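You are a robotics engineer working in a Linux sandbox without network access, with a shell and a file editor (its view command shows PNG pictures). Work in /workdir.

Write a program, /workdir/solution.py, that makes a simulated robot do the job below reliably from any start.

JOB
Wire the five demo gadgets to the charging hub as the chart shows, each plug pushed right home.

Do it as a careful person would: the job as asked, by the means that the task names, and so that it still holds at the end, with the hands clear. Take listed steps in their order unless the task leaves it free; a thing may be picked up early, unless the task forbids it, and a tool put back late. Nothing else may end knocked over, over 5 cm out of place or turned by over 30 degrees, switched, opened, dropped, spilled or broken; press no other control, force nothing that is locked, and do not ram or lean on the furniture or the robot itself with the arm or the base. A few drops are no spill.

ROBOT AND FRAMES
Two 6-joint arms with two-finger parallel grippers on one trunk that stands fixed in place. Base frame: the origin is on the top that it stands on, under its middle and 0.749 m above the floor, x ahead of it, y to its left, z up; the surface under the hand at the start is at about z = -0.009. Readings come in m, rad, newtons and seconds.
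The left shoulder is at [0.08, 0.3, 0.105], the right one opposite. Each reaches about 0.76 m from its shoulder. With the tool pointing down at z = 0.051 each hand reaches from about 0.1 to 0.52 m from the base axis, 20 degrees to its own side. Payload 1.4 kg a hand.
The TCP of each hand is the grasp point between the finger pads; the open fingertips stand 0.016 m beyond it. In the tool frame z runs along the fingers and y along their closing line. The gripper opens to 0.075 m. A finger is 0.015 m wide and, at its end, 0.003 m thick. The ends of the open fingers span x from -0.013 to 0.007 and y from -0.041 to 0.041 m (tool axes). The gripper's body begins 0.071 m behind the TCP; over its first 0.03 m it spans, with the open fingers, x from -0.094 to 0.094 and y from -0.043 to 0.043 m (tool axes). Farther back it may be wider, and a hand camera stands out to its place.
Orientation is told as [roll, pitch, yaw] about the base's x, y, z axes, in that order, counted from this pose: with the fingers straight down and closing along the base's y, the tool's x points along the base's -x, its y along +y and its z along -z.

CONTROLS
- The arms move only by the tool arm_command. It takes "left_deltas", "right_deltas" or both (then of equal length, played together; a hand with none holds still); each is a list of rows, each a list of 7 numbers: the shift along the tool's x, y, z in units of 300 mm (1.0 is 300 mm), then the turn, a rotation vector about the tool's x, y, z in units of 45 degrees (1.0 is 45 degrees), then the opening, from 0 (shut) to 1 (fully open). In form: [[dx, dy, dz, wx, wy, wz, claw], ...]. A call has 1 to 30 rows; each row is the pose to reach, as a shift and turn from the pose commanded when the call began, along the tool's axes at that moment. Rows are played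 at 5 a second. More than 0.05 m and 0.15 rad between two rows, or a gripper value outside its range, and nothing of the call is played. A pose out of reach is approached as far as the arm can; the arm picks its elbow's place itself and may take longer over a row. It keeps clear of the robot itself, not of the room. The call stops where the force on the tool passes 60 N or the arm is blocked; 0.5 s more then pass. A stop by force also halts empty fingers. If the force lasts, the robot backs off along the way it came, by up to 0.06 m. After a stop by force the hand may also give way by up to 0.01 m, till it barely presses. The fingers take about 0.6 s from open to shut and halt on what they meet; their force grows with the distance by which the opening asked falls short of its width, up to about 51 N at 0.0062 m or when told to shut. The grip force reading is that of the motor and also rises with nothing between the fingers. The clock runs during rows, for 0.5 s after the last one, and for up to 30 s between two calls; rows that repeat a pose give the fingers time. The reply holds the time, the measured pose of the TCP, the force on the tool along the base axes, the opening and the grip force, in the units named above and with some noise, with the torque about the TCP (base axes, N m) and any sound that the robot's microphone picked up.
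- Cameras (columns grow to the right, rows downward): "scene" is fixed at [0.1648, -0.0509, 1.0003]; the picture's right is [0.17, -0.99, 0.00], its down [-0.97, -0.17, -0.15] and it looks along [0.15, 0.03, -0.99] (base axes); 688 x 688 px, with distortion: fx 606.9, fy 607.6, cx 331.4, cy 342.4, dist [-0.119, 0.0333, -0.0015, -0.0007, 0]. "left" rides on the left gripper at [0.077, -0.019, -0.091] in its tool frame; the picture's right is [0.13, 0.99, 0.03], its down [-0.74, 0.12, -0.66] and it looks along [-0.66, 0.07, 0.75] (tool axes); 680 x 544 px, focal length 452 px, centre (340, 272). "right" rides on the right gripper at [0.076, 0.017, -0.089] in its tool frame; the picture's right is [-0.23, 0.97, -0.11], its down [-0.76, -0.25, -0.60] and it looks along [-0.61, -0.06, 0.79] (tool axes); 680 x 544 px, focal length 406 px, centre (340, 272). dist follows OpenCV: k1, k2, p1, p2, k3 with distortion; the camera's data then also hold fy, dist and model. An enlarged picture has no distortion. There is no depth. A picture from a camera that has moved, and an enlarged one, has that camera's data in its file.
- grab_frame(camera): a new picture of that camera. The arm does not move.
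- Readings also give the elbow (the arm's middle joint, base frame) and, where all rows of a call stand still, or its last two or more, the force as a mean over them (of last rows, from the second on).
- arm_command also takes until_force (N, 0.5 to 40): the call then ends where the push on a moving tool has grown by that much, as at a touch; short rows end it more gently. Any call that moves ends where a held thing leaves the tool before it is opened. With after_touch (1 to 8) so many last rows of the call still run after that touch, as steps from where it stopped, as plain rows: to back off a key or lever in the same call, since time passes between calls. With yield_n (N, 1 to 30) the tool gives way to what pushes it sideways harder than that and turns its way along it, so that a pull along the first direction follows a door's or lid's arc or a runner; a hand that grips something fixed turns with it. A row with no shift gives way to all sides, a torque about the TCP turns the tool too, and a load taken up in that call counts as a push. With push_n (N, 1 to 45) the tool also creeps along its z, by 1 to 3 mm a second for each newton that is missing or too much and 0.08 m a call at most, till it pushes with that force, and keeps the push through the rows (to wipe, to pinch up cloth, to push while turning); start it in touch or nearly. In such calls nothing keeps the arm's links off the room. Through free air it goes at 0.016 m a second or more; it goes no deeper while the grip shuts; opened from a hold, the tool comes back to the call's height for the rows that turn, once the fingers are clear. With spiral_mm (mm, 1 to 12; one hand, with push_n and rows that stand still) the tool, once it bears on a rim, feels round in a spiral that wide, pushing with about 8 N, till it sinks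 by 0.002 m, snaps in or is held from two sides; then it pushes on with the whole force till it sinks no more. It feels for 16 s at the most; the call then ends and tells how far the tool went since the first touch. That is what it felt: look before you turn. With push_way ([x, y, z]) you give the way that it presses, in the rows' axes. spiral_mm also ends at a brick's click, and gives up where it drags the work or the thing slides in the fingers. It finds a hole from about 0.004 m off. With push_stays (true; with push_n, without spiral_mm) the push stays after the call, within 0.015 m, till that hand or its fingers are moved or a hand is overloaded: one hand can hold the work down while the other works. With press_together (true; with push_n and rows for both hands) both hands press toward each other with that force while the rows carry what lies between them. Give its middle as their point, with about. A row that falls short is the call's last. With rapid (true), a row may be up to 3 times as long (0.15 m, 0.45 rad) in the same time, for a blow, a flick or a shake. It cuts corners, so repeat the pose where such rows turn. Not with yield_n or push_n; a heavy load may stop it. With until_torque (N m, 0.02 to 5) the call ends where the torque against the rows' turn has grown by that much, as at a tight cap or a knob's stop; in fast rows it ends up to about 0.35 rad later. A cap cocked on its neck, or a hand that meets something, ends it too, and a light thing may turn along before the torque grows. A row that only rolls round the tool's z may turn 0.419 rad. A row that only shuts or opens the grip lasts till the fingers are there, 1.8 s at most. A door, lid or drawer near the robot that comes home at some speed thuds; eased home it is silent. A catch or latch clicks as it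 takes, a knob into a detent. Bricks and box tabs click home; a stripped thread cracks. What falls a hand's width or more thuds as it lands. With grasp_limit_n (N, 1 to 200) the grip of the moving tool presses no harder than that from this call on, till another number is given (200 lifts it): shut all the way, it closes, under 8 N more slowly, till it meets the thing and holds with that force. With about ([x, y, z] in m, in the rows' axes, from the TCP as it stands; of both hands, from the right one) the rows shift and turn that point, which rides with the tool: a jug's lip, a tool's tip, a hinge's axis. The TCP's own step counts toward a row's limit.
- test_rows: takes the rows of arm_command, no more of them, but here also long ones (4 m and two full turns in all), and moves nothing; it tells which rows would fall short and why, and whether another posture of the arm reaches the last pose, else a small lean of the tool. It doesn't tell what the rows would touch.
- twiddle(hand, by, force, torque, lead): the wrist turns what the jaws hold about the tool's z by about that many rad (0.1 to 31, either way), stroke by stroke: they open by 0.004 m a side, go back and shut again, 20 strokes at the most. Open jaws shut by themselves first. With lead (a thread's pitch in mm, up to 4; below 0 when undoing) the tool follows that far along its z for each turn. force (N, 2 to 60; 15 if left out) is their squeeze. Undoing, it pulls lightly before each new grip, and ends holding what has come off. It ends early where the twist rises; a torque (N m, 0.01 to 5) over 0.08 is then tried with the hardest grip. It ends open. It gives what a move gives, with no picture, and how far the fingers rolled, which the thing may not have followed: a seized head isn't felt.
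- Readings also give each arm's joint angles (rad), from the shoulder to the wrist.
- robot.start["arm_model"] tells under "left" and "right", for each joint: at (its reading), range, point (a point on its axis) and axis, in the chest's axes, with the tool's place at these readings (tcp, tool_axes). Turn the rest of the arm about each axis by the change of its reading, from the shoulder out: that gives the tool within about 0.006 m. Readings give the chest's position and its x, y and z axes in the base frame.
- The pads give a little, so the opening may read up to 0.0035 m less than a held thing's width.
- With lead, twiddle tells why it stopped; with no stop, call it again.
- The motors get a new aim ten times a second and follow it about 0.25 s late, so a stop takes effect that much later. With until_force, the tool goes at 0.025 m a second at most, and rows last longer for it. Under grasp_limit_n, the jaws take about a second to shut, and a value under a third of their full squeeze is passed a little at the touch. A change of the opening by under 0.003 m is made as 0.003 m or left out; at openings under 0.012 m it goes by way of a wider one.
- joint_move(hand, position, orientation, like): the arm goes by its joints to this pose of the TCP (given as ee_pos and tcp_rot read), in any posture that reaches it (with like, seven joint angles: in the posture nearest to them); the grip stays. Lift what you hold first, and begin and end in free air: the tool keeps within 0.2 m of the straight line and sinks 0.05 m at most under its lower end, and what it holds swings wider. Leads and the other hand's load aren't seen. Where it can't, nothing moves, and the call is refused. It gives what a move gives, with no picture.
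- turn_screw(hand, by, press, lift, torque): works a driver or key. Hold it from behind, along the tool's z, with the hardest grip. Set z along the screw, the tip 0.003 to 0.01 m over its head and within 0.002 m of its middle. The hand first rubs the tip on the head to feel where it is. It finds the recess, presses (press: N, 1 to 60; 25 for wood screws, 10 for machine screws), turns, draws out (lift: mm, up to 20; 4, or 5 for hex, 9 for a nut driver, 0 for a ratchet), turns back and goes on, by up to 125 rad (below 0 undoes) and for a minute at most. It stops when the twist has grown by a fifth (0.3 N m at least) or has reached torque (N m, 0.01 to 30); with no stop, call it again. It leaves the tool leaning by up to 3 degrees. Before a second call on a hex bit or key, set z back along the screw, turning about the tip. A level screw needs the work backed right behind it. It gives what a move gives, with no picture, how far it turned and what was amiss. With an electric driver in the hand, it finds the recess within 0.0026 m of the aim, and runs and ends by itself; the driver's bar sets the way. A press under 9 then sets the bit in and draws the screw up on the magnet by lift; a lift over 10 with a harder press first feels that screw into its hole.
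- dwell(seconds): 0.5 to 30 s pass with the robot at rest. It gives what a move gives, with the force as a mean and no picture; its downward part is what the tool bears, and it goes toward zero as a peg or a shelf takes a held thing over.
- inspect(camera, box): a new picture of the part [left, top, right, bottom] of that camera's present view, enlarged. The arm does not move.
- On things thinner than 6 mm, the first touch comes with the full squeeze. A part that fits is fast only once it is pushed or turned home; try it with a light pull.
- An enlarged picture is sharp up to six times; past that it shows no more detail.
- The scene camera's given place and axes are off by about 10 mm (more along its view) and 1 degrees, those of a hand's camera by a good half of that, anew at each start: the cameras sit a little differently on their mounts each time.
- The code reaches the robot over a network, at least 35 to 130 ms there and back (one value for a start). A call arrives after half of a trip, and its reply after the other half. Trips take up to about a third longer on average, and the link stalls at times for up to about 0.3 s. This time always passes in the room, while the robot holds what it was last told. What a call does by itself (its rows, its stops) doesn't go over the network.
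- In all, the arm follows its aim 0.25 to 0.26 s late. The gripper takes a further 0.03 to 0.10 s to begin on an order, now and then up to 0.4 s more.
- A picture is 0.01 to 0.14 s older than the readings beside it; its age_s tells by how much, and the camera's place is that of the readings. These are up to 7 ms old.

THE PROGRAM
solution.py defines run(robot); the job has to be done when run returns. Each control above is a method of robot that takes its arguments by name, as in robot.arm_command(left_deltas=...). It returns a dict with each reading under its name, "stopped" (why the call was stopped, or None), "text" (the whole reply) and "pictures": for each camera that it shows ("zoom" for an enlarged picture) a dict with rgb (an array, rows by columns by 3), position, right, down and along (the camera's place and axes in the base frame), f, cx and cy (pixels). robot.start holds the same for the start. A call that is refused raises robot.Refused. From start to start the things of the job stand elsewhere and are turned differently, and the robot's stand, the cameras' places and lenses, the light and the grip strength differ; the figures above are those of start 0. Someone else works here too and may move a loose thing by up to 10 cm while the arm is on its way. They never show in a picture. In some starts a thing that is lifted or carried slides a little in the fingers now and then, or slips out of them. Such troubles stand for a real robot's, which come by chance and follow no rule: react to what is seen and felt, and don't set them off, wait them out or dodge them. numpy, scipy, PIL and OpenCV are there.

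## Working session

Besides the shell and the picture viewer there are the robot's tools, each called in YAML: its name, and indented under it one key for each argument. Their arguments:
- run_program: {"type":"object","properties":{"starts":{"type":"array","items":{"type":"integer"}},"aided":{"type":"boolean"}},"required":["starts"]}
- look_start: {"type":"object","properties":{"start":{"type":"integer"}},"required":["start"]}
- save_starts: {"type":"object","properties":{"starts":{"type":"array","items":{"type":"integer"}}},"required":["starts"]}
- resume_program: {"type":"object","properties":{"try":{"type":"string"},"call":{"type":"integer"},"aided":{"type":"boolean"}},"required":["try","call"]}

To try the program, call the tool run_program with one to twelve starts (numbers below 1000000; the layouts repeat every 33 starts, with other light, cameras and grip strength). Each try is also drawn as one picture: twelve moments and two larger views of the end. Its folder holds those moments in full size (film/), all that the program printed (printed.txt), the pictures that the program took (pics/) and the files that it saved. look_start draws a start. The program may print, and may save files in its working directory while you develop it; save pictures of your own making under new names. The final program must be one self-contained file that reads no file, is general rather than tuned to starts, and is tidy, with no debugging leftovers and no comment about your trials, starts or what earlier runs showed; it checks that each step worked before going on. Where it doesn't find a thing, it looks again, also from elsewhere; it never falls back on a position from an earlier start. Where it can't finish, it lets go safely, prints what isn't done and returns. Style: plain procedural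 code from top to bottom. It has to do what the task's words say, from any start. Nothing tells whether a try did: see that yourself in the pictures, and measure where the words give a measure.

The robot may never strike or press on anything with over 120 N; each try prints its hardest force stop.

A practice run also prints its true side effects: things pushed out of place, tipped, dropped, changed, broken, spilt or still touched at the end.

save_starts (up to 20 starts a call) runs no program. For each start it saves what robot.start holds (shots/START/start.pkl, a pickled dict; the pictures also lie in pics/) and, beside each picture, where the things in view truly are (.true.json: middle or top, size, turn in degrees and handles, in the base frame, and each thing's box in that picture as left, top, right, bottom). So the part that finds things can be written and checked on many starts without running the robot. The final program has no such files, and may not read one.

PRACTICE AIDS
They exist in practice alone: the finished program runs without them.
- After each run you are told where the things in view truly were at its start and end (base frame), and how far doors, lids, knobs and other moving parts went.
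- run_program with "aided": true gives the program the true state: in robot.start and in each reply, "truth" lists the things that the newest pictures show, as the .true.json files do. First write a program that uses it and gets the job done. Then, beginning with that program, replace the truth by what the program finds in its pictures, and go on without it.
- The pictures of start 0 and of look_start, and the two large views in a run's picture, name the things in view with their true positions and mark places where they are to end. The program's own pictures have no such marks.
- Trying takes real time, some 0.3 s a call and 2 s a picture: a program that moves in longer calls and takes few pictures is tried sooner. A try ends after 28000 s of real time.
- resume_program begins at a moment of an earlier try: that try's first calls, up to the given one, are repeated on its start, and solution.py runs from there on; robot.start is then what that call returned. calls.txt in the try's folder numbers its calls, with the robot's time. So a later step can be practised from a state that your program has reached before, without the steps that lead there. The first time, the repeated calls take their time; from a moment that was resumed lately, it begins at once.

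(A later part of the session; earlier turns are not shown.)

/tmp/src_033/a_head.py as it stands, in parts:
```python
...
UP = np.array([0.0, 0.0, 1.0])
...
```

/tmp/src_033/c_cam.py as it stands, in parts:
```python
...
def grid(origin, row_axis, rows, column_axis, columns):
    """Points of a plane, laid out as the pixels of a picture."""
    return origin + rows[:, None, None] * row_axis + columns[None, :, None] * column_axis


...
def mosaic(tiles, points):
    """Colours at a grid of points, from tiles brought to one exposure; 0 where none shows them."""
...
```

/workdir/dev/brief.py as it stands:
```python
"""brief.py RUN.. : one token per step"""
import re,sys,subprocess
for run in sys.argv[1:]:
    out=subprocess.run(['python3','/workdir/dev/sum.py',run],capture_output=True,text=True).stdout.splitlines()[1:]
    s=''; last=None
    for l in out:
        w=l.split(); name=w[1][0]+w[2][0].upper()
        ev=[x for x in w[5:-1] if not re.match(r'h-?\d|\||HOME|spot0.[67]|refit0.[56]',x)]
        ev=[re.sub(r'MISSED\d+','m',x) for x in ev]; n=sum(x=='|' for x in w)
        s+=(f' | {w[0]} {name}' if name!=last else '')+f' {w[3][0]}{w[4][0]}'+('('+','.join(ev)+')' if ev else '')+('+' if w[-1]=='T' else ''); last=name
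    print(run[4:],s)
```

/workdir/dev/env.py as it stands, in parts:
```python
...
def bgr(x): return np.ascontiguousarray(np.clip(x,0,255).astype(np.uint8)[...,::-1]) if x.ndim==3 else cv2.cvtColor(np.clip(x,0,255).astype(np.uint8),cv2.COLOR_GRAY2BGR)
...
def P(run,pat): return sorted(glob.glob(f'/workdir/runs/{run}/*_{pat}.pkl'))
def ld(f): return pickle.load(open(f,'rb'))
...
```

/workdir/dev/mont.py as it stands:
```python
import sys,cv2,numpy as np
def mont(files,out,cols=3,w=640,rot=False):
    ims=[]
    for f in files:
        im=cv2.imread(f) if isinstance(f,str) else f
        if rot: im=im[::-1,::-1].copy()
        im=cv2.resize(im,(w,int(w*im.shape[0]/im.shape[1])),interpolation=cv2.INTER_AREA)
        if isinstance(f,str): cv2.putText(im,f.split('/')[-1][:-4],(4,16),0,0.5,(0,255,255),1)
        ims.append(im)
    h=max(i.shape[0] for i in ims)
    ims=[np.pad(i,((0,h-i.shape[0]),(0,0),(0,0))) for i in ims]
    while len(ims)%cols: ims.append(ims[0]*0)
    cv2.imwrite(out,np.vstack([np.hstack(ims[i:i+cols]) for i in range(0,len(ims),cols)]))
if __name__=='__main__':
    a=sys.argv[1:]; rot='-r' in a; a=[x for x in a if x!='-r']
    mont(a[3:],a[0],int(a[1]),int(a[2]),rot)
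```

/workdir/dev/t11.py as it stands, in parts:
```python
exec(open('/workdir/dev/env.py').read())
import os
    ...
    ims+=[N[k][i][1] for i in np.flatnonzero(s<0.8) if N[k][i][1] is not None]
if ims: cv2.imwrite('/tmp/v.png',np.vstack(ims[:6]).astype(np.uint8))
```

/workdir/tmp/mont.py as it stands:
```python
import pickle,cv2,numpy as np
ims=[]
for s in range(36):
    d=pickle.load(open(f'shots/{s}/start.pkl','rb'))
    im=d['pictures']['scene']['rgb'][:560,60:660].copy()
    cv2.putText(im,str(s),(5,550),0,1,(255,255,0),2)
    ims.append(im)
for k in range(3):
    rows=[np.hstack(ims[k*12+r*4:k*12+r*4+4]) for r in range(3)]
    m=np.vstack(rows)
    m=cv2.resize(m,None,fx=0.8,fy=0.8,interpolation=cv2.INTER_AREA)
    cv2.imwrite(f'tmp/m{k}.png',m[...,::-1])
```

run_program:
  starts: [1,3,9,10,12,13,15,16,19,20,22,23]
  aided: true

```text
start 1: the program ran to its end; ended at 783 s after 650 calls; force stops 0; side effects: none; picture: runs/033_start1/film.png
truly, at the start (base frame, m): yellow lead middle [0.32, 0.073, -0.006]; yellow large plug middle [0.384, 0.231, -0.004], turned -22.0 degrees; yellow round plug middle [0.254, -0.088, -0.002], turned 158.0 degrees; red lead middle [0.193, -0.077, -0.005]; red large plug middle [0.181, 0.088, -0.004], turned 16.0 degrees; red small plug middle [0.248, -0.218, -0.004], turned -128.0 degrees; green lead middle [0.348, -0.045, -0.006]; green large plug middle [0.363, 0.12, -0.004], turned 8.0 degrees; green round plug middle [0.35, -0.214, -0.002], turned 168.0 degrees; blue lead middle [0.227, -0.002, -0.006]; blue large plug middle [0.199, 0.166, -0.004], turned 9.0 degrees; blue small plug middle [0.254, -0.171, -0.004], turned -171.0 degrees; purple lead middle [0.195, 0.0, -0.005]; purple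 large plug middle [0.272, 0.15, -0.004], turned -39.0 degrees; purple small plug middle [0.136, -0.16, -0.004], turned 155.0 degrees; wiring chart middle [0.594, -0.046, 0.208], turned -99.0 degrees
truly, at the end (base frame, m): yellow lead middle [0.32, 0.108, 0.028]; yellow large plug middle [0.378, 0.11, 0.01], turned -100.0 degrees; yellow round plug middle [0.438, 0.122, 0.059], turned -99.0 degrees; red lead middle [0.34, 0.175, 0.024]; red large plug middle [0.371, 0.069, 0.01], turned -99.0 degrees; red small plug middle [0.457, 0.224, 0.058], turned -99.0 degrees; green lead middle [0.298, -0.031, 0.016]; green large plug middle [0.364, 0.028, 0.011], turned -98.0 degrees; green round plug middle [0.403, -0.083, 0.059], turned -99.0 degrees; blue lead middle [0.304, -0.004, 0.033]; blue large plug middle [0.356, -0.01, 0.01], turned -101.0 degrees; blue small plug middle [0.422, 0.019, 0.058], turned -100.0 degrees; purple lead middle [0.284, -0.119, 0.024]; purple large plug middle [0.35, -0.051, 0.011], turned -100.0 degrees; purple small plug middle [0.386, -0.187, 0.058], turned -98.0 degrees; chassis middle [0.166, -0.496, 0.003], turned -96.0 degrees

start 3: the program ran to its end; ended at 1310 s after 1176 calls; force stops 0; side effects: none; picture: runs/033_start3/film.png
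truly, at the start (base frame, m): yellow lead middle [0.302, 0.147, -0.003]; yellow large plug middle [0.361, 0.306, -0.003], turned -11.0 degrees; yellow round plug middle [0.267, -0.012, -0.001], turned -167.0 degrees; red lead middle [0.129, -0.074, -0.005]; red large plug middle [0.133, 0.095, -0.003], turned -3.0 degrees; red small plug middle [0.111, -0.241, -0.003], turned 162.0 degrees; green lead middle [0.289, -0.074, -0.005]; green large plug middle [0.313, 0.096, -0.003], turned -12.0 degrees; green round plug middle [0.28, -0.246, -0.002], turned 178.0 degrees; blue lead middle [0.315, 0.065, -0.005]; blue large plug middle [0.273, 0.212, -0.002], turned 56.0 degrees; blue small plug middle [0.29, -0.101, -0.003], turned 174.0 degrees; purple lead middle [0.161, 0.011, -0.005]; purple large plug middle [0.156, 0.183, -0.003], turned 2.0 degrees; purple small plug middle [0.166, -0.159, -0.003], turned -179.0 degrees; camera module middle [0.306, -0.405, 0.008], turned -95.0 degrees
truly, at the end (base frame, m): yellow lead middle [0.273, 0.108, 0.023]; yellow large plug middle [0.322, 0.109, 0.013], turned -96.0 degrees; yellow round plug middle [0.387, 0.119, 0.059], turned -95.0 degrees; red lead middle [0.282, 0.17, 0.027]; red large plug middle [0.318, 0.066, 0.013], turned -96.0 degrees; red small plug middle [0.395, 0.222, 0.059], turned -94.0 degrees; green lead middle [0.266, -0.034, 0.013]; green large plug middle [0.314, 0.022, 0.013], turned -95.0 degrees; green round plug middle [0.368, -0.089, 0.059], turned -155.0 degrees; blue lead middle [0.273, -0.01, 0.021]; blue large plug middle [0.31, -0.022, 0.013], turned -96.0 degrees; blue small plug middle [0.376, 0.016, 0.059], turned 86.0 degrees; purple lead middle [0.193, 0.007, 0.012];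 purple large plug middle [0.306, -0.066, 0.013], turned 85.0 degrees; purple small plug middle [0.154, 0.116, 0.005], turned -72.0 degrees; chassis middle [0.158, -0.524, 0.004], turned -108.0 degrees

start 9: the program ran to its end; ended at 929 s after 770 calls; force stops 0; side effects: none; picture: runs/033_start9/film.png
truly, at the start (base frame, m): yellow lead middle [0.342, 0.103, 0.001]; yellow large plug middle [0.406, 0.262, 0.003], turned -22.0 degrees; yellow round plug middle [0.277, -0.056, 0.004], turned 158.0 degrees; red lead middle [0.155, -0.029, 0.001]; red large plug middle [0.194, 0.11, 0.003], turned 40.0 degrees; red small plug middle [0.138, -0.176, 0.003], turned -152.0 degrees; green lead middle [0.365, -0.013, 0.001]; green large plug middle [0.353, 0.158, 0.003], turned 4.0 degrees; green round plug middle [0.376, -0.184, 0.004], turned -176.0 degrees; blue lead middle [0.294, 0.059, 0.001]; blue large plug middle [0.278, 0.198, 0.003], turned 46.0 degrees; blue small plug middle [0.226, -0.092, 0.003], turned 159.0 degrees; purple lead middle [0.317, 0.177, 0.002]; purple large plug middle [0.267, 0.335, 0.003], turned -5.0 degrees; purple small plug middle [0.343, 0.012, 0.003], turned 174.0 degrees; camera module middle [0.349, -0.361, 0.013], turned -96.0 degrees
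truly, at the end (base frame, m): yellow lead middle [0.325, 0.145, 0.023]; yellow large plug middle [0.373, 0.151, 0.018], turned -97.0 degrees; yellow round plug middle [0.439, 0.161, 0.064], turned 82.0 degrees; red lead middle [0.332, 0.213, 0.037]; red large plug middle [0.369, 0.108, 0.018], turned -97.0 degrees; red small plug middle [0.447, 0.265, 0.065], turned -95.0 degrees; green lead middle [0.358, -0.017, 0.023]; green large plug middle [0.364, 0.065, 0.018], turned -95.0 degrees; green round plug middle [0.416, -0.045, 0.064], turned -96.0 degrees; blue lead middle [0.306, 0.055, 0.055]; blue large plug middle [0.359, 0.023, 0.018], turned -97.0 degrees; blue small plug middle [0.424, 0.058, 0.065], turned -96.0 degrees; purple lead middle [0.355, -0.049, 0.019]; purple large plug middle [0.355, -0.021, 0.018], turned -96.0 degrees; purple small plug middle [0.401, -0.15, 0.064], turned -91.0 degrees; chassis middle [0.22, -0.472, 0.009], turned -96.0 degrees

start 10: the program ran to its end; ended at 757 s after 668 calls; force stops 0; side effects: none; picture: runs/033_start10/film.png
truly, at the start (base frame, m): yellow lead middle [0.343, 0.072, -0.001]; yellow large plug middle [0.354, 0.242, 0.0], turned -4.0 degrees; yellow round plug middle [0.332, -0.098, 0.001], turned 176.0 degrees; red lead middle [0.261, -0.104, 0.001]; red large plug middle [0.153, 0.002, 0.001], turned 82.0 degrees; red small plug middle [0.329, -0.254, 0.001], turned -137.0 degrees; green lead middle [0.345, 0.055, 0.001]; green large plug middle [0.279, 0.208, 0.0], turned 28.0 degrees; green round plug middle [0.363, -0.111, 0.002], turned 172.0 degrees; blue lead middle [0.402, -0.109, -0.001]; blue large plug middle [0.38, 0.051, 0.0], turned -13.0 degrees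; blue small plug middle [0.437, -0.273, 0.001], turned 179.0 degrees; purple lead middle [0.227, -0.025, 0.0]; purple large plug middle [0.183, 0.11, 0.003], turned -18.0 degrees; purple small plug middle [0.323, -0.163, 0.001], turned -141.0 degrees; front cover middle [0.4, -0.439, 0.006], turned -107.0 degrees
truly, at the end (base frame, m): yellow lead middle [0.334, 0.081, 0.02]; yellow large plug middle [0.378, 0.101, 0.015], turned -82.0 degrees; yellow round plug middle [0.436, 0.132, 0.061], turned -80.0 degrees; red lead middle [0.323, 0.154, 0.026]; red large plug middle [0.384, 0.06, 0.015], turned -82.0 degrees; red small plug middle [0.416, 0.234, 0.062], turned -80.0 degrees; green lead middle [0.362, -0.062, 0.019]; green large plug middle [0.39, 0.02, 0.015], turned -81.0 degrees; green round plug middle [0.468, -0.074, 0.061], turned -80.0 degrees; blue lead middle [0.358, -0.038, 0.02]; blue large plug middle [0.397, -0.02, 0.015], turned -82.0 degrees; blue small plug middle [0.448, 0.028, 0.062], turned -78.0 degrees; purple lead middle [0.369, -0.145, 0.026]; purple large plug middle [0.403, -0.061, 0.015], turned -81.0 degrees; purple small plug middle [0.481, -0.177, 0.062], turned -79.0 degrees; front cover middle [0.4, -0.439, 0.006], turned -107.0 degrees

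start 12: the program ran to its end; ended at 836 s after 702 calls; force stops 0; side effects: none; picture: runs/033_start12/film.png
truly, at the start (base frame, m): yellow lead middle [0.287, 0.136, 0.0]; yellow large plug middle [0.276, 0.306, 0.001], turned -2.0 degrees; yellow round plug middle [0.335, -0.025, 0.006], turned -155.0 degrees; red lead middle [0.341, -0.109, 0.001]; red large plug middle [0.345, 0.062, 0.001], turned 0.0 degrees; red small plug middle [0.345, -0.279, 0.002], turned -177.0 degrees; green lead middle [0.315, 0.044, 0.0]; green large plug middle [0.285, 0.211, 0.002], turned 4.0 degrees; green round plug middle [0.367, -0.119, 0.003], turned -163.0 degrees; blue lead middle [0.258, -0.042, 0.0]; blue large plug middle [0.245, 0.128, 0.001], turned 10.0 degrees; blue small plug middle [0.273, -0.21, 0.002], turned -165.0 degrees; purple lead middle [0.139, 0.119, 0.0]; purple large plug middle [0.179, 0.283, 0.001], turned -13.0 degrees; purple small plug middle [0.14, -0.047, 0.002], turned -180.0 degrees; camera module middle [0.426, -0.385, 0.012], turned -84.0 degrees
truly, at the end (base frame, m): yellow lead middle [0.301, 0.098, 0.024]; yellow large plug middle [0.339, 0.118, 0.016], turned -84.0 degrees; yellow round plug middle [0.401, 0.144, 0.063], turned -175.0 degrees; red lead middle [0.297, 0.14, 0.034]; red large plug middle [0.345, 0.076, 0.016], turned -83.0 degrees; red small plug middle [0.387, 0.246, 0.063], turned -80.0 degrees; green lead middle [0.31, -0.007, 0.027]; green large plug middle [0.35, 0.034, 0.016], turned -85.0 degrees; green round plug middle [0.424, -0.063, 0.062], turned -83.0 degrees; blue lead middle [0.302, -0.014, 0.043]; blue large plug middle [0.354, -0.008, 0.017], turned -84.0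 degrees; blue small plug middle [0.41, 0.04, 0.063], turned -83.0 degrees; purple lead middle [0.375, -0.089, 0.05]; purple large plug middle [0.359, -0.05, 0.016], turned -84.0 degrees; purple small plug middle [0.431, -0.164, 0.063], turned -93.0 degrees; chassis middle [0.317, -0.502, 0.008], turned -78.0 degrees

start 13: the program ran to its end; ended at 1061 s after 946 calls; force stops 0; side effects: none; picture: runs/033_start13/film.png
truly, at the start (base frame, m): yellow lead middle [0.295, 0.172, 0.002]; yellow large plug middle [0.287, 0.337, 0.002], turned 20.0 degrees; yellow round plug middle [0.299, 0.007, 0.004], turned -144.0 degrees; red lead middle [0.159, -0.029, 0.0]; red large plug middle [0.165, 0.14, 0.002], turned 5.0 degrees; red small plug middle [0.172, -0.195, 0.002], turned -159.0 degrees; green lead middle [0.334, 0.085, 0.001]; green large plug middle [0.296, 0.252, 0.002], turned 13.0 degrees; green round plug middle [0.373, -0.084, 0.004], turned -167.0 degrees; blue lead middle [0.387, -0.088, 0.0]; blue large plug middle [0.354, 0.079, 0.002], turned 10.0 degrees; blue small plug middle [0.428, -0.254, 0.002], turned -164.0 degrees; purple lead middle [0.246, 0.029, 0.0]; purple large plug middle [0.217, 0.184, 0.002], turned -28.0 degrees; purple small plug middle [0.326, -0.12, 0.002], turned -149.0 degrees; front cover middle [0.375, -0.411, 0.008], turned -107.0 degrees
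truly, at the end (base frame, m): yellow lead middle [0.326, 0.087, 0.028]; yellow large plug middle [0.356, 0.117, 0.017], turned -76.0 degrees; yellow round plug middle [0.407, 0.151, 0.065], turned -75.0 degrees; red lead middle [0.297, 0.163, 0.04]; red large plug middle [0.366, 0.077, 0.018], turned -77.0 degrees; red small plug middle [0.384, 0.252, 0.064], turned -76.0 degrees; green lead middle [0.355, 0.01, 0.031]; green large plug middle [0.376, 0.036, 0.017], turned 105.0 degrees; green round plug middle [0.457, -0.051, 0.066], turned 104.0 degrees; blue lead middle [0.344, -0.023, 0.028]; blue large plug middle [0.386, -0.004, 0.017], turned -77.0 degrees; blue small plug middle [0.434, 0.05, 0.064], turned -76.0 degrees; purple lead middle [0.357, -0.101, 0.028]; purple large plug middle [0.395, -0.043, 0.018], turned -80.0 degrees; purple small plug middle [0.481, -0.149, 0.064], turned -86.0 degrees; front cover middle [0.375, -0.411, 0.008], turned -107.0 degrees

start 15: the program ran to its end; ended at 744 s after 644 calls; force stops 0; side effects: none; picture: runs/033_start15/film.png
truly, at the start (base frame, m): yellow lead middle [0.313, -0.006, -0.001]; yellow large plug middle [0.293, 0.155, 0.001], turned 10.0 degrees; yellow round plug middle [0.28, -0.171, 0.002], turned 163.0 degrees; red lead middle [0.144, 0.009, -0.001]; red large plug middle [0.226, 0.118, 0.001], turned -89.0 degrees; red small plug middle [0.163, -0.152, 0.001], turned -163.0 degrees; green lead middle [0.319, -0.082, 0.001]; green large plug middle [0.388, 0.071, 0.001], turned -31.0 degrees; green round plug middle [0.314, -0.247, 0.002], turned -166.0 degrees; blue lead middle [0.236, -0.11, -0.001]; blue large plug middle [0.288, 0.046, 0.001],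 turned -25.0 degrees; blue small plug middle [0.268, -0.261, 0.001], turned -156.0 degrees; purple lead middle [0.359, -0.118, -0.001]; purple large plug middle [0.405, 0.042, 0.001], turned -7.0 degrees; purple small plug middle [0.36, -0.265, 0.001], turned -142.0 degrees; camera module middle [0.346, -0.48, 0.011], turned -100.0 degrees
truly, at the end (base frame, m): yellow lead middle [0.352, 0.036, 0.021]; yellow large plug middle [0.402, 0.029, 0.016], turned -100.0 degrees; yellow round plug middle [0.468, 0.035, 0.061], turned -100.0 degrees; red lead middle [0.366, 0.094, 0.032]; red large plug middle [0.395, -0.014, 0.016], turned -100.0 degrees; red small plug middle [0.482, 0.139, 0.062], turned -99.0 degrees; green lead middle [0.328, -0.123, 0.023]; green large plug middle [0.388, -0.056, 0.016], turned -100.0 degrees; green round plug middle [0.432, -0.169, 0.062], turned -99.0 degrees; blue lead middle [0.332, -0.093, 0.034]; blue large plug middle [0.38, -0.098, 0.016], turned -101.0 degrees; blue small plug middle [0.448, -0.066, 0.063], turned -100.0 degrees; purple lead middle [0.309, -0.208, 0.023]; purple large plug middle [0.373, -0.141, 0.016], turned -100.0 degrees; purple small plug middle [0.412, -0.271, 0.062], turned -99.0 degrees; front cover middle [0.219, -0.482, 0.006], turned -128.0 degrees

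start 16: the program ran to its end; ended at 842 s after 695 calls; force stops 0; side effects: none; picture: runs/033_start16/film.png
truly, at the start (base frame, m): yellow lead middle [0.367, 0.111, -0.005]; yellow large plug middle [0.346, 0.269, -0.003], turned -8.0 degrees; yellow round plug middle [0.374, -0.058, -0.002], turned 180.0 degrees; red lead middle [0.189, -0.071, -0.006]; red large plug middle [0.216, 0.08, -0.004], turned -33.0 degrees; red small plug middle [0.261, -0.216, -0.004], turned -148.0 degrees; green lead middle [0.303, -0.134, -0.006]; green large plug middle [0.333, 0.031, -0.004], turned -10.0 degrees; green round plug middle [0.348, -0.274, -0.002], turned -112.0 degrees; blue lead middle [0.38, -0.018, -0.005]; blue large plug middle [0.357, 0.15, -0.003], turned 11.0 degrees; blue small plug middle [0.392, -0.189, -0.004], turned -178.0 degrees; purple lead middle [0.26, 0.117, -0.006]; purple large plug middle [0.25, 0.271, -0.004], turned -33.0 degrees; purple small plug middle [0.274, -0.031, -0.004], turned 137.0 degrees; camera module middle [0.469, -0.441, 0.007], turned -83.0 degrees
truly, at the end (base frame, m): yellow lead middle [0.34, 0.032, 0.015]; yellow large plug middle [0.376, 0.058, 0.011], turned -83.0 degrees; yellow round plug middle [0.433, 0.087, 0.058], turned -82.0 degrees; red lead middle [0.319, 0.108, 0.032]; red large plug middle [0.381, 0.017, 0.011], turned -83.0 degrees; red small plug middle [0.418, 0.19, 0.058], turned -83.0 degrees; green lead middle [0.341, -0.066, 0.025]; green large plug middle [0.386, -0.023, 0.01], turned -84.0 degrees; green round plug middle [0.459, -0.119, 0.058], turned -82.0 degrees; blue lead middle [0.34, -0.036, 0.019]; blue large plug middle [0.391, -0.064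, 0.011], turned -83.0 degrees; blue small plug middle [0.444, -0.016, 0.058], turned -82.0 degrees; purple lead middle [0.356, -0.191, 0.018]; purple large plug middle [0.397, -0.105, 0.011], turned -82.0 degrees; purple small plug middle [0.471, -0.223, 0.058], turned -82.0 degrees; chassis middle [0.35, -0.581, 0.003], turned -88.0 degrees

start 19: the program ran to its end; ended at 855 s after 729 calls; force stops 0; side effects: none; picture: runs/033_start19/film.png
truly, at the start (base frame, m): yellow lead middle [0.316, 0.17, -0.007]; yellow large plug middle [0.362, 0.331, -0.005], turned -38.0 degrees; yellow round plug middle [0.272, 0.005, -0.004], turned 163.0 degrees; red lead middle [0.126, 0.103, -0.007]; red large plug middle [0.182, 0.26, -0.005], turned -21.0 degrees; red small plug middle [0.147, -0.05, -0.005], turned -143.0 degrees; green lead middle [0.329, 0.053, -0.006]; green large plug middle [0.406, 0.204, -0.005], turned -16.0 degrees; green round plug middle [0.275, -0.109, -0.004], turned 165.0 degrees; blue lead middle [0.214, -0.01, -0.007]; blue large plug middle [0.227, 0.157, -0.005], turned -3.0 degrees; blue small plug middle [0.254, -0.168, -0.005], turned -152.0 degrees; purple lead middle [0.364, 0.159, -0.007]; purple large plug middle [0.402, 0.327, -0.005], turned -13.0 degrees; purple small plug middle [0.326, -0.007, -0.005], turned 167.0 degrees; camera module middle [0.319, -0.387, 0.005], turned -100.0 degrees
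truly, at the end (base frame, m): yellow lead middle [0.364, 0.127, 0.019]; yellow large plug middle [0.377, 0.122, 0.01], turned -100.0 degrees; yellow round plug middle [0.441, 0.128, 0.057], turned 80.0 degrees; red lead middle [0.342, 0.188, 0.025]; red large plug middle [0.369, 0.079, 0.01], turned -100.0 degrees; red small plug middle [0.458, 0.231, 0.057], turned -99.0 degrees; green lead middle [0.298, -0.014, 0.018]; green large plug middle [0.362, 0.037, 0.01], turned -99.0 degrees; green round plug middle [0.405, -0.076, 0.057], turned -100.0 degrees; blue lead middle [0.302, 0.005, 0.038]; blue large plug middle [0.354, -0.005, 0.01], turned -101.0 degrees; blue small plug middle [0.422, 0.027, 0.058], turned -100.0 degrees; purple lead middle [0.285, -0.094, 0.019]; purple large plug middle [0.346, -0.048, 0.011], turned -98.0 degrees; purple small plug middle [0.385, -0.176, 0.057], turned -107.0 degrees; chassis middle [0.166, -0.486, 0.001], turned -104.0 degrees

start 20: the program ran to its end; ended at 1367 s after 1183 calls; force stops 0; side effects: none; picture: runs/033_start20/film.png
truly, at the start (base frame, m): yellow lead middle [0.295, 0.061, -0.004]; yellow large plug middle [0.275, 0.231, -0.003], turned 7.0 degrees; yellow round plug middle [0.313, -0.11, -0.001], turned -176.0 degrees; red lead middle [0.226, -0.143, -0.004]; red large plug middle [0.154, 0.012, -0.003], turned 25.0 degrees; red small plug middle [0.297, -0.298, -0.003], turned -155.0 degrees; green lead middle [0.327, -0.005, -0.004]; green large plug middle [0.33, 0.166, -0.003], turned -2.0 degrees; green round plug middle [0.32, -0.177, -0.001], turned 173.0 degrees; blue lead middle [0.212, -0.021, -0.002]; blue large plug middle [0.218, 0.15, -0.003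], turned -1.0 degrees; blue small plug middle [0.216, -0.191, -0.003], turned -174.0 degrees; purple lead middle [0.225, 0.055, -0.001]; purple large plug middle [0.246, 0.214, -0.002], turned -14.0 degrees; purple small plug middle [0.276, -0.078, -0.001], turned -154.0 degrees; camera module middle [0.394, -0.415, 0.008], turned -87.0 degrees
truly, at the end (base frame, m): yellow lead middle [0.303, 0.069, 0.031]; yellow large plug middle [0.336, 0.093, 0.012], turned -88.0 degrees; yellow round plug middle [0.392, 0.114, 0.06], turned -84.0 degrees; red lead middle [0.299, 0.11, 0.04]; red large plug middle [0.338, 0.051, 0.012], turned -88.0 degrees; red small plug middle [0.388, 0.217, 0.059], turned -79.0 degrees; green lead middle [0.293, -0.066, 0.017]; green large plug middle [0.341, 0.008, 0.012], turned -87.0 degrees; green round plug middle [0.407, -0.093, 0.059], turned -86.0 degrees; blue lead middle [0.247, 0.072, 0.004]; blue large plug middle [0.343, -0.034, 0.012], turned -87.0 degrees; blue small plug middle [0.157, 0.188, -0.003], turned 8.0 degrees; purple lead middle [0.304, -0.158, 0.024]; purple large plug middle [0.345, -0.076, 0.012], turned -87.0 degrees; purple small plug middle [0.412, -0.197, 0.059], turned -86.0 degrees; front cover middle [0.264, -0.448, 0.003], turned -52.0 degrees

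start 22: the program ran to its end; ended at 945 s after 769 calls; force stops 0; side effects: none; picture: runs/033_start22/film.png
truly, at the start (base frame, m): yellow lead middle [0.303, 0.138, -0.006]; yellow large plug middle [0.355, 0.301, -0.004], turned -18.0 degrees; yellow round plug middle [0.25, -0.027, -0.002], turned 163.0 degrees; red lead middle [0.098, 0.031, -0.006]; red large plug middle [0.164, 0.165, -0.004], turned -49.0 degrees; red small plug middle [0.12, -0.121, -0.004], turned 179.0 degrees; green lead middle [0.304, 0.086, -0.005]; green large plug middle [0.285, 0.253, -0.004], turned 5.0 degrees; green round plug middle [0.326, -0.077, -0.002], turned 170.0 degrees; blue lead middle [0.211, -0.09, -0.006]; blue large plug middle [0.24, 0.079, -0.004], turned -10.0 degrees; blue small plug middle [0.182, -0.258, -0.004], turned 170.0 degrees; purple lead middle [0.186, 0.022, -0.006]; purple large plug middle [0.233, 0.182, -0.004], turned -14.0 degrees; purple small plug middle [0.186, -0.14, -0.004], turned -168.0 degrees; camera module middle [0.31, -0.428, 0.006], turned -98.0 degrees
truly, at the end (base frame, m): yellow lead middle [0.335, 0.114, 0.017]; yellow large plug middle [0.349, 0.081, 0.011], turned -98.0 degrees; yellow round plug middle [0.409, 0.092, 0.059], turned 82.0 degrees; red lead middle [0.307, 0.13, 0.043]; red large plug middle [0.343, 0.039, 0.011], turned -98.0 degrees; red small plug middle [0.425, 0.195, 0.058], turned -97.0 degrees; green lead middle [0.286, -0.068, 0.01]; green large plug middle [0.337, -0.003, 0.011], turned -97.0 degrees; green round plug middle [0.382, -0.114, 0.059], turned -97.0 degrees; blue lead middle [0.283, -0.044, 0.024]; blue large plug middle [0.332, -0.044, 0.011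], turned -99.0 degrees; blue small plug middle [0.397, -0.011, 0.058], turned -97.0 degrees; purple lead middle [0.264, -0.158, 0.019]; purple large plug middle [0.326, -0.086, 0.011], turned -98.0 degrees; purple small plug middle [0.369, -0.217, 0.057], turned -97.0 degrees; chassis middle [0.178, -0.536, 0.002], turned -98.0 degrees

start 23: the program ran to its end; ended at 788 s after 665 calls; force stops 0; side effects: none; picture: runs/033_start23/film.png
truly, at the start (base frame, m): yellow lead middle [0.249, 0.103, -0.001]; yellow large plug middle [0.308, 0.259, 0.001], turned -39.0 degrees; yellow round plug middle [0.258, -0.056, 0.003], turned -146.0 degrees; red lead middle [0.205, -0.013, 0.0]; red large plug middle [0.183, 0.157, 0.001], turned 7.0 degrees; red small plug middle [0.218, -0.183, 0.001], turned -177.0 degrees; green lead middle [0.315, -0.055, -0.001]; green large plug middle [0.336, 0.112, 0.001], turned -18.0 degrees; green round plug middle [0.347, -0.221, 0.003], turned -161.0 degrees; blue lead middle [0.163, 0.031, 0.001]; blue large plug middle [0.255, 0.172, 0.002], turned -38.0 degrees; blue small plug middle [0.141, -0.127, 0.001], turned -167.0 degrees; purple lead middle [0.198, 0.076, -0.001]; purple large plug middle [0.228, 0.244, 0.001], turned -7.0 degrees; purple small plug middle [0.164, -0.091, 0.001], turned 171.0 degrees; camera module middle [0.389, -0.405, 0.012], turned -88.0 degrees
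truly, at the end (base frame, m): yellow lead middle [0.305, 0.081, 0.019]; yellow large plug middle [0.344, 0.106, 0.016], turned -89.0 degrees; yellow round plug middle [0.406, 0.125, 0.062], turned -88.0 degrees; red lead middle [0.294, 0.162, 0.035]; red large plug middle [0.345, 0.063, 0.017], turned -89.0 degrees; red small plug middle [0.401, 0.229, 0.064], turned -88.0 degrees; green lead middle [0.309, -0.018, 0.018]; green large plug middle [0.346, 0.019, 0.016], turned -88.0 degrees; green round plug middle [0.412, -0.083, 0.063], turned -88.0 degrees; blue lead middle [0.308, 0.015, 0.024]; blue large plug middle [0.347, -0.024, 0.017], turned -89.0 degrees; blue small plug middle [0.407, 0.021, 0.063], turned -87.0 degrees; purple lead middle [0.298, -0.145, 0.026]; purple large plug middle [0.347, -0.067, 0.017], turned -89.0 degrees; purple small plug middle [0.413, -0.187, 0.063], turned -87.0 degrees; chassis middle [0.272, -0.55, 0.008], turned -85.0 degrees
```

```bash
cd /workdir; python3 dev/brief.py $(for s in 1 3 9 10 12 13 15 16 19 20 22 23; do echo 033_start$s; done); grep -H -E "pop|SEAT|Not plug|Traceback" runs/033_start*/out.txt | cut -c10-120
```

```text
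start1  | 52 gL sl | 86 gR sr | 119 yL sl pl+ | 187 yR pl(noclose)+ | 229 gL tl pr(m)+ | 316 gR pl(noclose)+ | 358 rL pr+ | 402 rS pl+ | 443 pS sl pr+ | 513 pL pr+ | 549 bL pr+ | 594 bS pl(m)+
start3  | 47 gL sl | 80 gR sl | 120 bS sr | 151 gL pr+ | 189 pS sl pr+ | 256 pL pr+ | 289 gR pl(pop)+ | 337 pS sl(spot0.59/0,gap0.0,refit0.0) sr | 418 yR tl | 444 bL pr+ | 484 yL pl+ | 518 yR pl+ | 558 bS sr pl(gap0.0)+ | 644 pS sl sl sr | 749 rL pr+ | 783 rS pl+ | 825 pS sr sl(gap2.4,refit0.27,gap2.4,refit0.25,gap2.4,STOPPED) pr(gap2.4,gap2.4,pop) | 952 pL sr | 984 pS sr sr(gap102.6) | 1049 pL pl pr(nosock)+ | 1105 pS sl(refit0.48,gap18.1) sl(gap0.0,gap0.0,gap0.0)
start9  | 50 gL sl | 88 pS sl | 123 gR sl | 157 yL sl(gap-7.8) sl pl+ | 261 yR pl+ | 300 gL pr+ | 342 pS sl pr+ | 423 bL tr | 452 pL pr+ | 498 gR sr pl+ | 573 bL pr+ | 612 bS sl pl+ | 688 rL pr+ | 733 rS pl+
start10  | 50 bL sr(STOPPED,gap0.0,gap0.0,gap0.0) tr | 129 yL sl pl+ | 198 bL pr+ | 235 gL pr+ | 274 gR pr pr+ | 355 bS pr+ | 400 yR tr pl+ | 485 rL sr pr+ | 555 rS pl+ | 593 pS pr+ | 633 pL pr+
start12  | 54 rL tr | 81 yL pl+ | 127 gR sr | 161 gL dr pr+ | 232 rL pr+ | 274 yR pl+ | 323 pS sl pr+ | 391 pL pr+ | 436 rS pl(gap0.0,STOPPED,gap0.0,m)+ | 522 gR pl(spot0.46/0,nosock)+ | 618 bL pr+ | 663 bS pr+
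start13  | 60 bL sr | 99 gR tl sl | 155 bL pr+ | 191 yL sl | 240 gL sl | 273 yL sl pl+ | 339 yR pl(poor) pl+ | 414 gL pr(nosock,nosock,nosock,nosock)+ | 488 gR sr | 518 bS pl(m)+ | 569 pS sr pr+ | 633 pL pr(noclose)+ | 670 gR tl tr sl(refit0.46) sr sl pr+ | 875 rL pr+ | 911 rS pl+
start15  | 50 pS pr+ | 86 pL pr+ | 131 yR dr tr | 195 gL pr(nosock)+ | 255 gR tr(pop) | 283 pS pr+ | 321 gR sr pr+ | 396 yL pr(nosock,nosock)+ | 446 yR pr+ | 487 bL pr+ | 527 bS pr+ | 564 rL pl+ | 606 rS pl+
start16  | 49 gL pr+ | 92 yR sr | 128 bS sr | 160 bL pr+ | 198 bS pr+ | 241 yL pr+ | 291 pS sl pr+ | 382 pL pr+ | 427 yR tr | 460 gR tl | 484 yR pl(noclose)+ | 524 gR sr pr+ | 601 rL pr(nosock,nosock)+ | 644 rS pl(m)+
start19  | 51 pS sl(gap0.0,gap0.0,refit0.0) tl tr | 150 pL sl | 178 pS sl pr+ | 269 pL pr+ | 328 yL pl+ | 366 yR pl(noclose)+ | 405 gL sl pl+ | 475 gR pl(noclose)+ | 544 bL pr+ | 586 bS pl+ | 625 rL sl pl+ | 692 rS pl+
start20  | 46 yL pl | 59 yR sl | 91 gR sr(STOPPED) | 124 gL pr+ | 165 yL pr+ | 207 gR sr pr+ | 277 pS dl | 305 yR pl(refit0.0) pl(refit0.24,gap0.0,refit0.0) pl(refit0.22,gap0.0,refit0.0) | 369 pS tl | 393 bL pr+ | 442 pS tl sl(refit0.06) | 483 bS sr pl(nospot) pl(nospot) sr | 563 pS sl(refit0.04) sr(gap0.0,refit0.47) | 624 bS pl(nospot) pl(nospot) sr pl(nospot) pl(nospot) tr pl(nospot) | 756 pS sl(refit0.44) sl | 848 bS sr(nospot) | 856 rL pr+ | 894 rS pl+ | 932 yR pl+ | 989 bS sl | 1019 pS pr sl(refit0.02) tl | 1069 bS tl | 1080 pS sl pr+ | 1148 pL pr+
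start22  | 47 gR dl sl | 109 gL sl pl(m)+ | 193 gR pl(refit0.27,refit0.35) | 275 bL pr+ | 317 bS pl(m)+ | 396 gR pl(noclose)+ | 465 yR tl | 492 yL pl+ | 530 yR pl(spot0.49/0)+ | 581 pS sl pr+ | 649 pL pr+ | 692 rL pl+ | 732 rS pl+
start23  | 49 gL sr | 84 gR sr | 115 gL pr+ | 153 yL pl+ | 191 yR pl(noclose)+ | 232 bL pr+ | 273 bS tl tr pl+ | 382 rL pr(nosock,nosock)+ | 431 rS pl(gap0.0)+ | 477 gR pl(refit0.0) pl(noclose)+ | 557 pS sl pr+ | 629 pL pr+
start15/out.txt:[268 286] heard: pop
start15/out.txt:[282 299] SEAT the gadget end of lead 5 0 True
start20/out.txt:[1183 1367] Not plugged in: the gadget end of lead 4.
start3/out.txt:[308 360] heard: pop
start3/out.txt:[329 394] SEAT the gadget end of lead 5 0 True
start3/out.txt:[939 1042] heard: pop
start3/out.txt:[946 1052] SEAT the hub end of lead 5 0 True
start3/out.txt:[1176 1309] Not plugged in: the gadget end of lead 5.
```

```bash
cd /workdir && cat > dev/ends.py <<'E'
"""ends.py RUN.. : last overhead picture of each"""
exec(open('/workdir/dev/env.py').read())
ims=[]
for run in sys.argv[1:]:
    w=ld(P(run,'table')[-1]); r=w['rig']
    g=grid(r['origin']+0.02*UP,r['axes'][:,0],np.arange(0.09,-0.2,-0.001),r['axes'][:,1],np.arange(0.26,-0.26,-0.001))
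    im=bgr(mosaic(w['tiles'],g)); cv2.putText(im,run[4:],(5,280),0,0.7,(0,255,255),2); ims.append(im)
ims+=[ims[0]*0]*(-len(ims)%3); cv2.imwrite('/tmp/v.png',np.vstack([np.hstack(ims[i:i+3]) for i in range(0,len(ims),3)]))
E
python3 dev/ends.py $(for s in 1 3 9 10 12 13 15 16 19 20 22 23; do echo 033_start$s; done)
```

```text
(no output)
```

View /tmp/v.png

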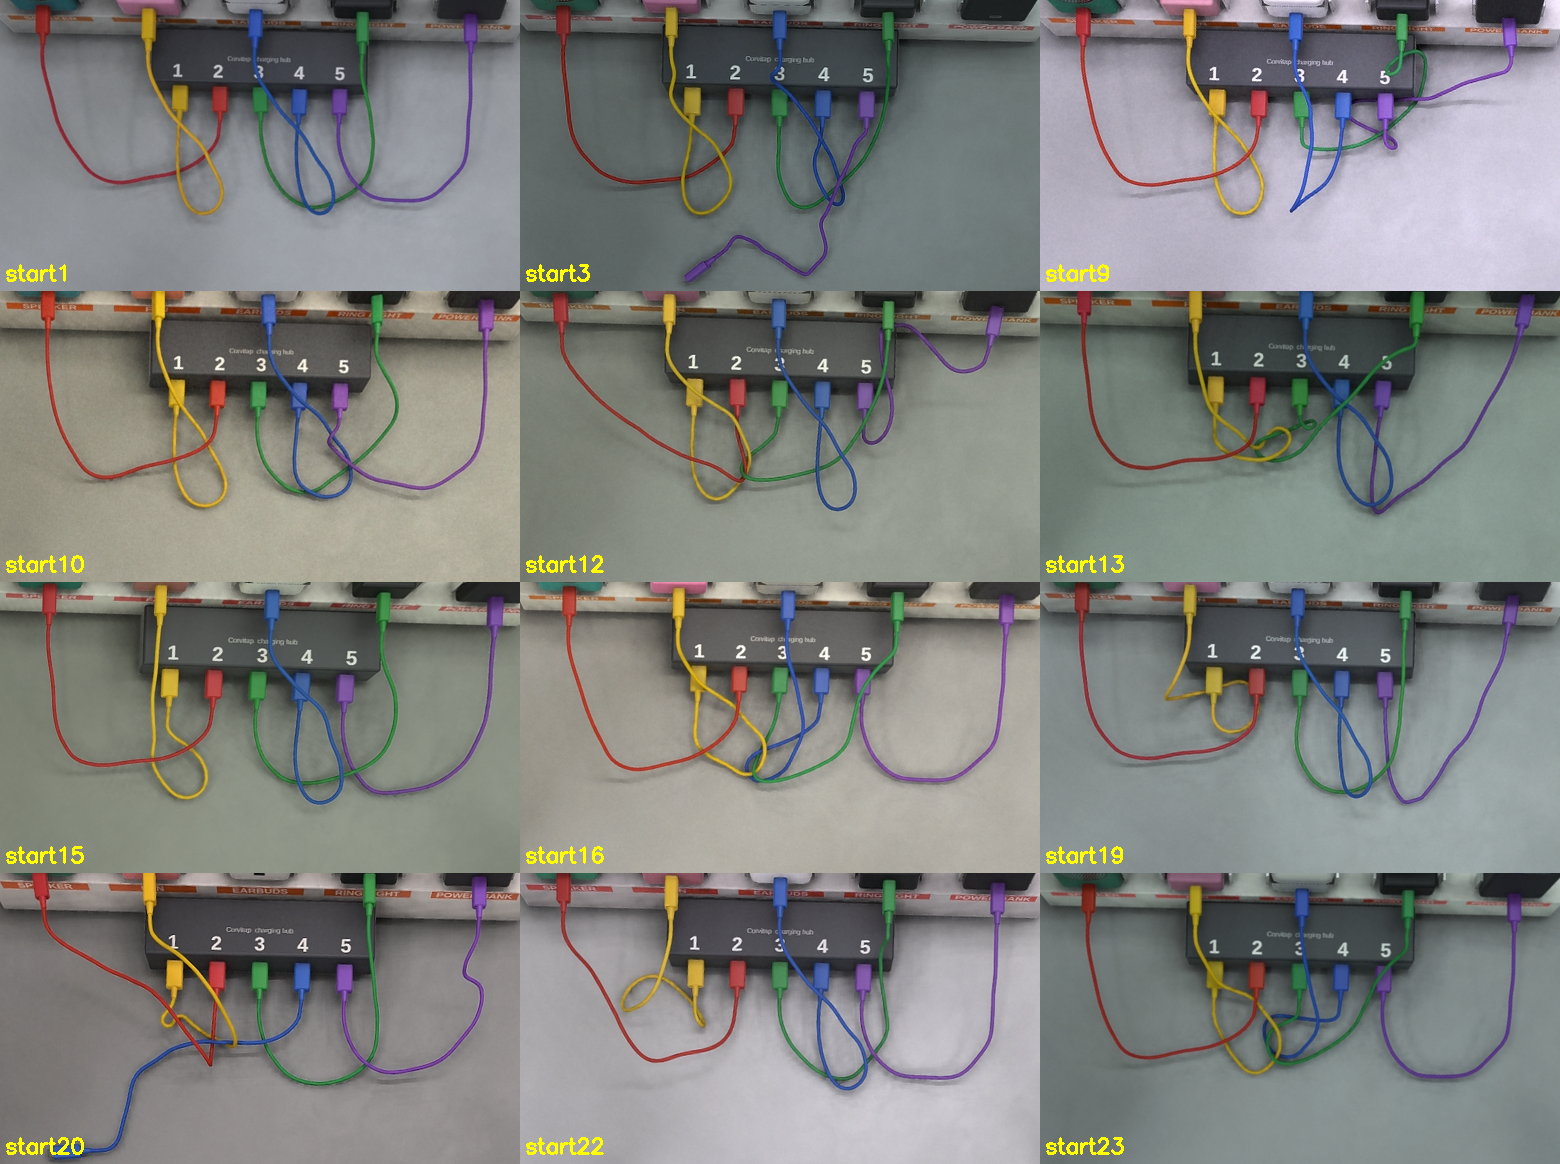

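```bash
cd /workdir && sed -n 1,20p src/d_scene.py; sed -n 73,99p src/f_hand.py; ./lg.sh 033_start20 'ORDER|lean|RESULT|lower|poke|push|sight' 150 | awk '($1>=305 && $1<=368) || ($1>=460 && $1<=660)'; cat dev/v.py
```

```text
# ---------------------------------------------------------------- the table, seen from above

def hue_and_saturation(image):
    """Hue in degrees and saturation, with the colour cast of the grey things taken out."""
    image = image.astype(np.float32)
    some = image[::4, ::4].reshape(-1, 3)
    grey = some[(np.ptp(some, axis=1) < 0.27 * some.max(1)) & (some.max(1) > 30) & (some.max(1) < 250)]
    if len(grey):
        image = image / np.median(grey / grey.mean(1, keepdims=True), axis=0)
    hue, saturation, value = cv2.split(cv2.cvtColor(image, cv2.COLOR_RGB2HSV))
    return hue, saturation * value / (value + 12)


def colour_masks(image, hues, palest=0.2):
    """For each hue, how surely each pixel has it (0 to 1)."""
    hue, saturation = hue_and_saturation(image)
    vivid = np.clip(saturation / palest - 1, 0, 1)
    return np.array([vivid * np.clip((26 - np.abs((hue - h + 180) % 360 - 180)) / 8, 0, 1) for h in hues], np.float32)


def fit_plug(picture, hue, *details):
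    """The best of the fits from far and from near, with and without the plug's glow on the things beside it."""
    mask, faintest = (colour_masks(picture["rgb"], [hue], palest)[0] for palest in (0.13, 0.07))
    chroma = np.ptp(cv2.GaussianBlur(picture["rgb"], (0, 0), 1), axis=2).astype(np.float32)
    chroma /= np.percentile(np.r_[chroma[mask > 0.9], 1], 75) + 1
    gloss = np.ones((int(0.02 * picture["f"]) * 2 + 1, 1))
    body = np.minimum(cv2.morphologyEx(mask * np.clip(8 * chroma - 1.5, 0, 1), cv2.MORPH_CLOSE, gloss), faintest)
    fits = [fit_outline(picture, each, FIT_REACHES[first:], *details) for each in (body, mask) for first in (0, 3)]
    k = np.argmax([fit[2] for fit in fits]); fit_outline(picture, (body, mask)[k // 2], FIT_REACHES[3 * (k % 2):], *details)  # DEV
    return max(fits, key=lambda fit: fit[2])


def thickest_spot(picture, mask, crossing, expected, radius):
    """Where a plug-sized patch of the colour lies near the expected place, at that place's distance."""
    distance = np.linalg.norm(expected - picture["position"])
    per_m = picture["f"] / distance
    joined = cv2.morphologyEx(mask, cv2.MORPH_CLOSE, np.ones((int(0.0035 * per_m) * 2 + 1,) * 2))
    solid = (mask > 0.5) | ((joined > 0.5) & (cv2.dilate(crossing, np.ones((7, 7))) > 0.5))
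    depth = cv2.distanceTransform(np.pad(solid, 1).astype(np.uint8), cv2.DIST_L2, 5)[1:-1, 1:-1]
    count, _, stats, middles = cv2.connectedComponentsWithStats((depth > 0.004 * per_m).astype(np.uint8))
    apart = np.linalg.norm(middles[1:] - project(picture, expected), axis=1) / per_m
    apart[stats[1:, cv2.CC_STAT_AREA] > (0.025 * per_m) ** 2] = np.inf
    if count < 2 or apart.min() > radius:
        return None
    return picture["position"] + distance * rays(picture, middles[1 + apart.argmin()])


305 JOB yellow round turn 1 ([293 -166] -81 12.2 1.71) truth ([291 -152 0] -80 90) ('plug in' 'left' 0 [0 -40 0] None)
308 spot [18 -22 24] [24 -9 3] 0.69 0
311 refit [0 0 0] [0 0 0] 0.0
318 JOB yellow round turn 2 ([286 -171] -79 12.3 1.72) truth ([285 -157 0] -79 90) ('plug in' 'left' 0.8 [0 -40 0] None)
321 spot [18 -24 25] [23 -10 2] 0.73 0
324 refit [-3 -8.9 2.2] [-1.9 1 -5.9] 0.24
331 gap 0.0
336 refit [0 0 0] [0 0 0] 0.0
343 JOB yellow round turn 3 ([263 -178] -91 12.5 1.7) truth ([262 -164 0] -92 90) ('plug in' 'left' 0.8 [0 -40 0] None)
346 spot [23 -21 24] [25 -10 2] 0.9 0
349 refit [-7.2 -6.5 -3.2] [-8.4 -2.9 -2.7] 0.22
354 gap 0.0
359 refit [0 0 0] [0 0 0] 0.0
469 JOB purple small turn 3 ([276 14] -122 13.3 1.68) truth ([275 26 3] -131 76) ('shift' 'left' 2.05 [0 0 180] ([192 141] -56.0))
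472 spot [8 -1 -1] [-3 4 7] 0.77 0.78
475 refit [-2.2 1.2 0.7] [-1.3 -0.2 1.1] 0.06
483 JOB blue small turn 0 ([184 -159] -49 13.1 1.69) truth ([181 -146 -3] -48 90) ('shift' 'right' 1.32 [0 0 0] ([192 -185] -76.0))
486 spot [-7 6 -7] [-4 1 1] 0.91 0
489 refit [0.3 -0.7 0.8] [3.9 0.3 0.1] 0.7
496 lay flat 0
511 JOB blue small turn 1 ([190 -201] -64 13.3 1.71) truth ([189 -187 -3] -64 90) ('plug in' 'left' 0.38 [0 -43 0] None)
514 no spot
519 JOB blue small turn 2 ([190 -201] -64 13.3 1.71) truth ([189 -187 -3] -64 90) ('plug in' 'left' 1.21 [0 -43 0] None)
522 no spot
529 JOB blue small turn 3 ([190 -201] -64 13.3 1.71) truth ([189 -187 -3] -64 90) ('shift' 'right' 1.58 [0 0 0] ([220 -233] -76.0))
532 spot [-9 5 -7] [-4 1 -1] 0.91 0
535 refit [0.7 -1 1] [3.7 -0.2 0.2] 0.71
542 lay flat 0
563 JOB purple small turn 4 ([276 14] -123 13.2 1.68) truth ([275 26 3] -131 76) ('shift' 'left' 2.83 [0 0 180] ([192 141] -56.0))
566 spot [8 -1 -1] [2 4 7] 0.8 0.78
569 refit [-0.6 2.8 2.8] [-0.2 0.7 0.2] 0.04
581 JOB purple small turn 5 ([276 14] -122 13.2 1.68) truth ([275 26 3] -131 76) ('shift' 'right' 3.16 [31 -0 177] ([201 -21] 64.0))
584 spot [-11 -11 4] [6 3 2] 0.75 0.75
587 refit [2.6 -0.2 1.6] [12.9 0.5 -2.4] 0.66
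593 gap 0.0
598 refit [-1.7 0.6 -0.2] [6.7 1.3 -1.1] 0.47
606 lay flat 0
624 JOB blue small turn 4 ([219 -249] -65 13.3 1.71) truth ([218 -234 -3] -65 90) ('plug in' 'left' 0.09 [0 -43 0] None)
627 no spot
632 JOB blue small turn 5 ([219 -249] -65 13.3 1.71) truth ([218 -234 -3] -65 90) ('plug in' 'left' 0.89 [0 -43 0] None)
635 no spot
644 JOB blue small turn 6 ([219 -249] -65 13.3 1.71) truth ([218 -234 -3] -65 90) ('shift' 'right' 1.59 [0 0 180] ([196 -243] 84.0))
647 spot [-20 4 -12] [1 -8 -2] 0.85 0
650 refit [2 -0.2 4.2] [0.4 -2.5 -1.3] 0.7
656 lay flat 0
"""v.py RUN n1 n2 ... : redo and draw the dumps with these call numbers"""
exec(open('/workdir/dev/env.py').read())
def redo(f):
    tag=f.split('_')[-1][:-4]; d=ld(f); lab=f.split('/')[-1][:-4].lstrip('0')
    if tag in('held','refit'):
        pic,hue,size,start=d
        sp=np.r_[0.005,0.002,0.004,np.array([3,8,3])*DEG] if tag=='held' else np.r_[0.006,0.006,0.006,np.array([4,3,4])*DEG]
        a=fit_plug(pic,hue,size,start,start,sp,gripper_mask(pic,0.001))[2]; lab+=' %.2f'%a
    elif tag=='first':
        pic,rig,kind,sc,e=d; lab+=' %.2f'%find_socket(pic,rig,kind,sc,e,0.017)[1]
    elif tag=='table':
        return bgr(mosaic(d['tiles'],TABLE_MAP)[:544,140:820])
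    else: pic=d if isinstance(d,dict) else d[0]
    return drawfit(pic,lab)
if __name__=='__main__':
    ims=[]
    for a in sys.argv[1:]:
        if 'start' in a: run=a; continue
        if a[0]=='c': cols=int(a[1:]); continue
        for f in sorted(glob.glob('/workdir/runs/%s/%04d_*.pkl'%(run,int(a)))): ims.append(cv2.resize(redo(f),(680,544)))
    cols=globals().get('cols',min(len(ims),3)); w=min(680,1500//cols)
    ims=[cv2.resize(i,(w,w*4//5),interpolation=cv2.INTER_AREA) for i in ims]; ims+=[ims[0]*0]*(-len(ims)%cols)
    cv2.imwrite('/tmp/v.png',np.vstack([np.hstack(ims[i:i+cols]) for i in range(0,len(ims),cols)]))
```

```bash
cd /workdir && sed -n '1,/JOB/p' runs/033_start20/out.txt | grep -E "lean|ports|rig" ; python3 dev/v.py 033_start20 346 349 472 475 514 627
```

```text
[8 9] rig [348.8 12.9 -4] 4 42.71
[17 20]   lean [8.9 2.4 -0.2] [8.9 2.4 -0.2]
[17 20] ports left [-3.9 -26.7 9.8] 0.86
[20 23]   lean [8.5 3 -0.5] [8.6 2.7 0.8]
[34 39]   lean [-1.3 -0.7 1.7] [-1.3 -0.7 1.7]
[34 39] ports right [13.9 -3.4 -2.3] 0.89
[37 42]   lean [-1.5 -0.7 1.2] [-1.6 -0.7 1.3]
```

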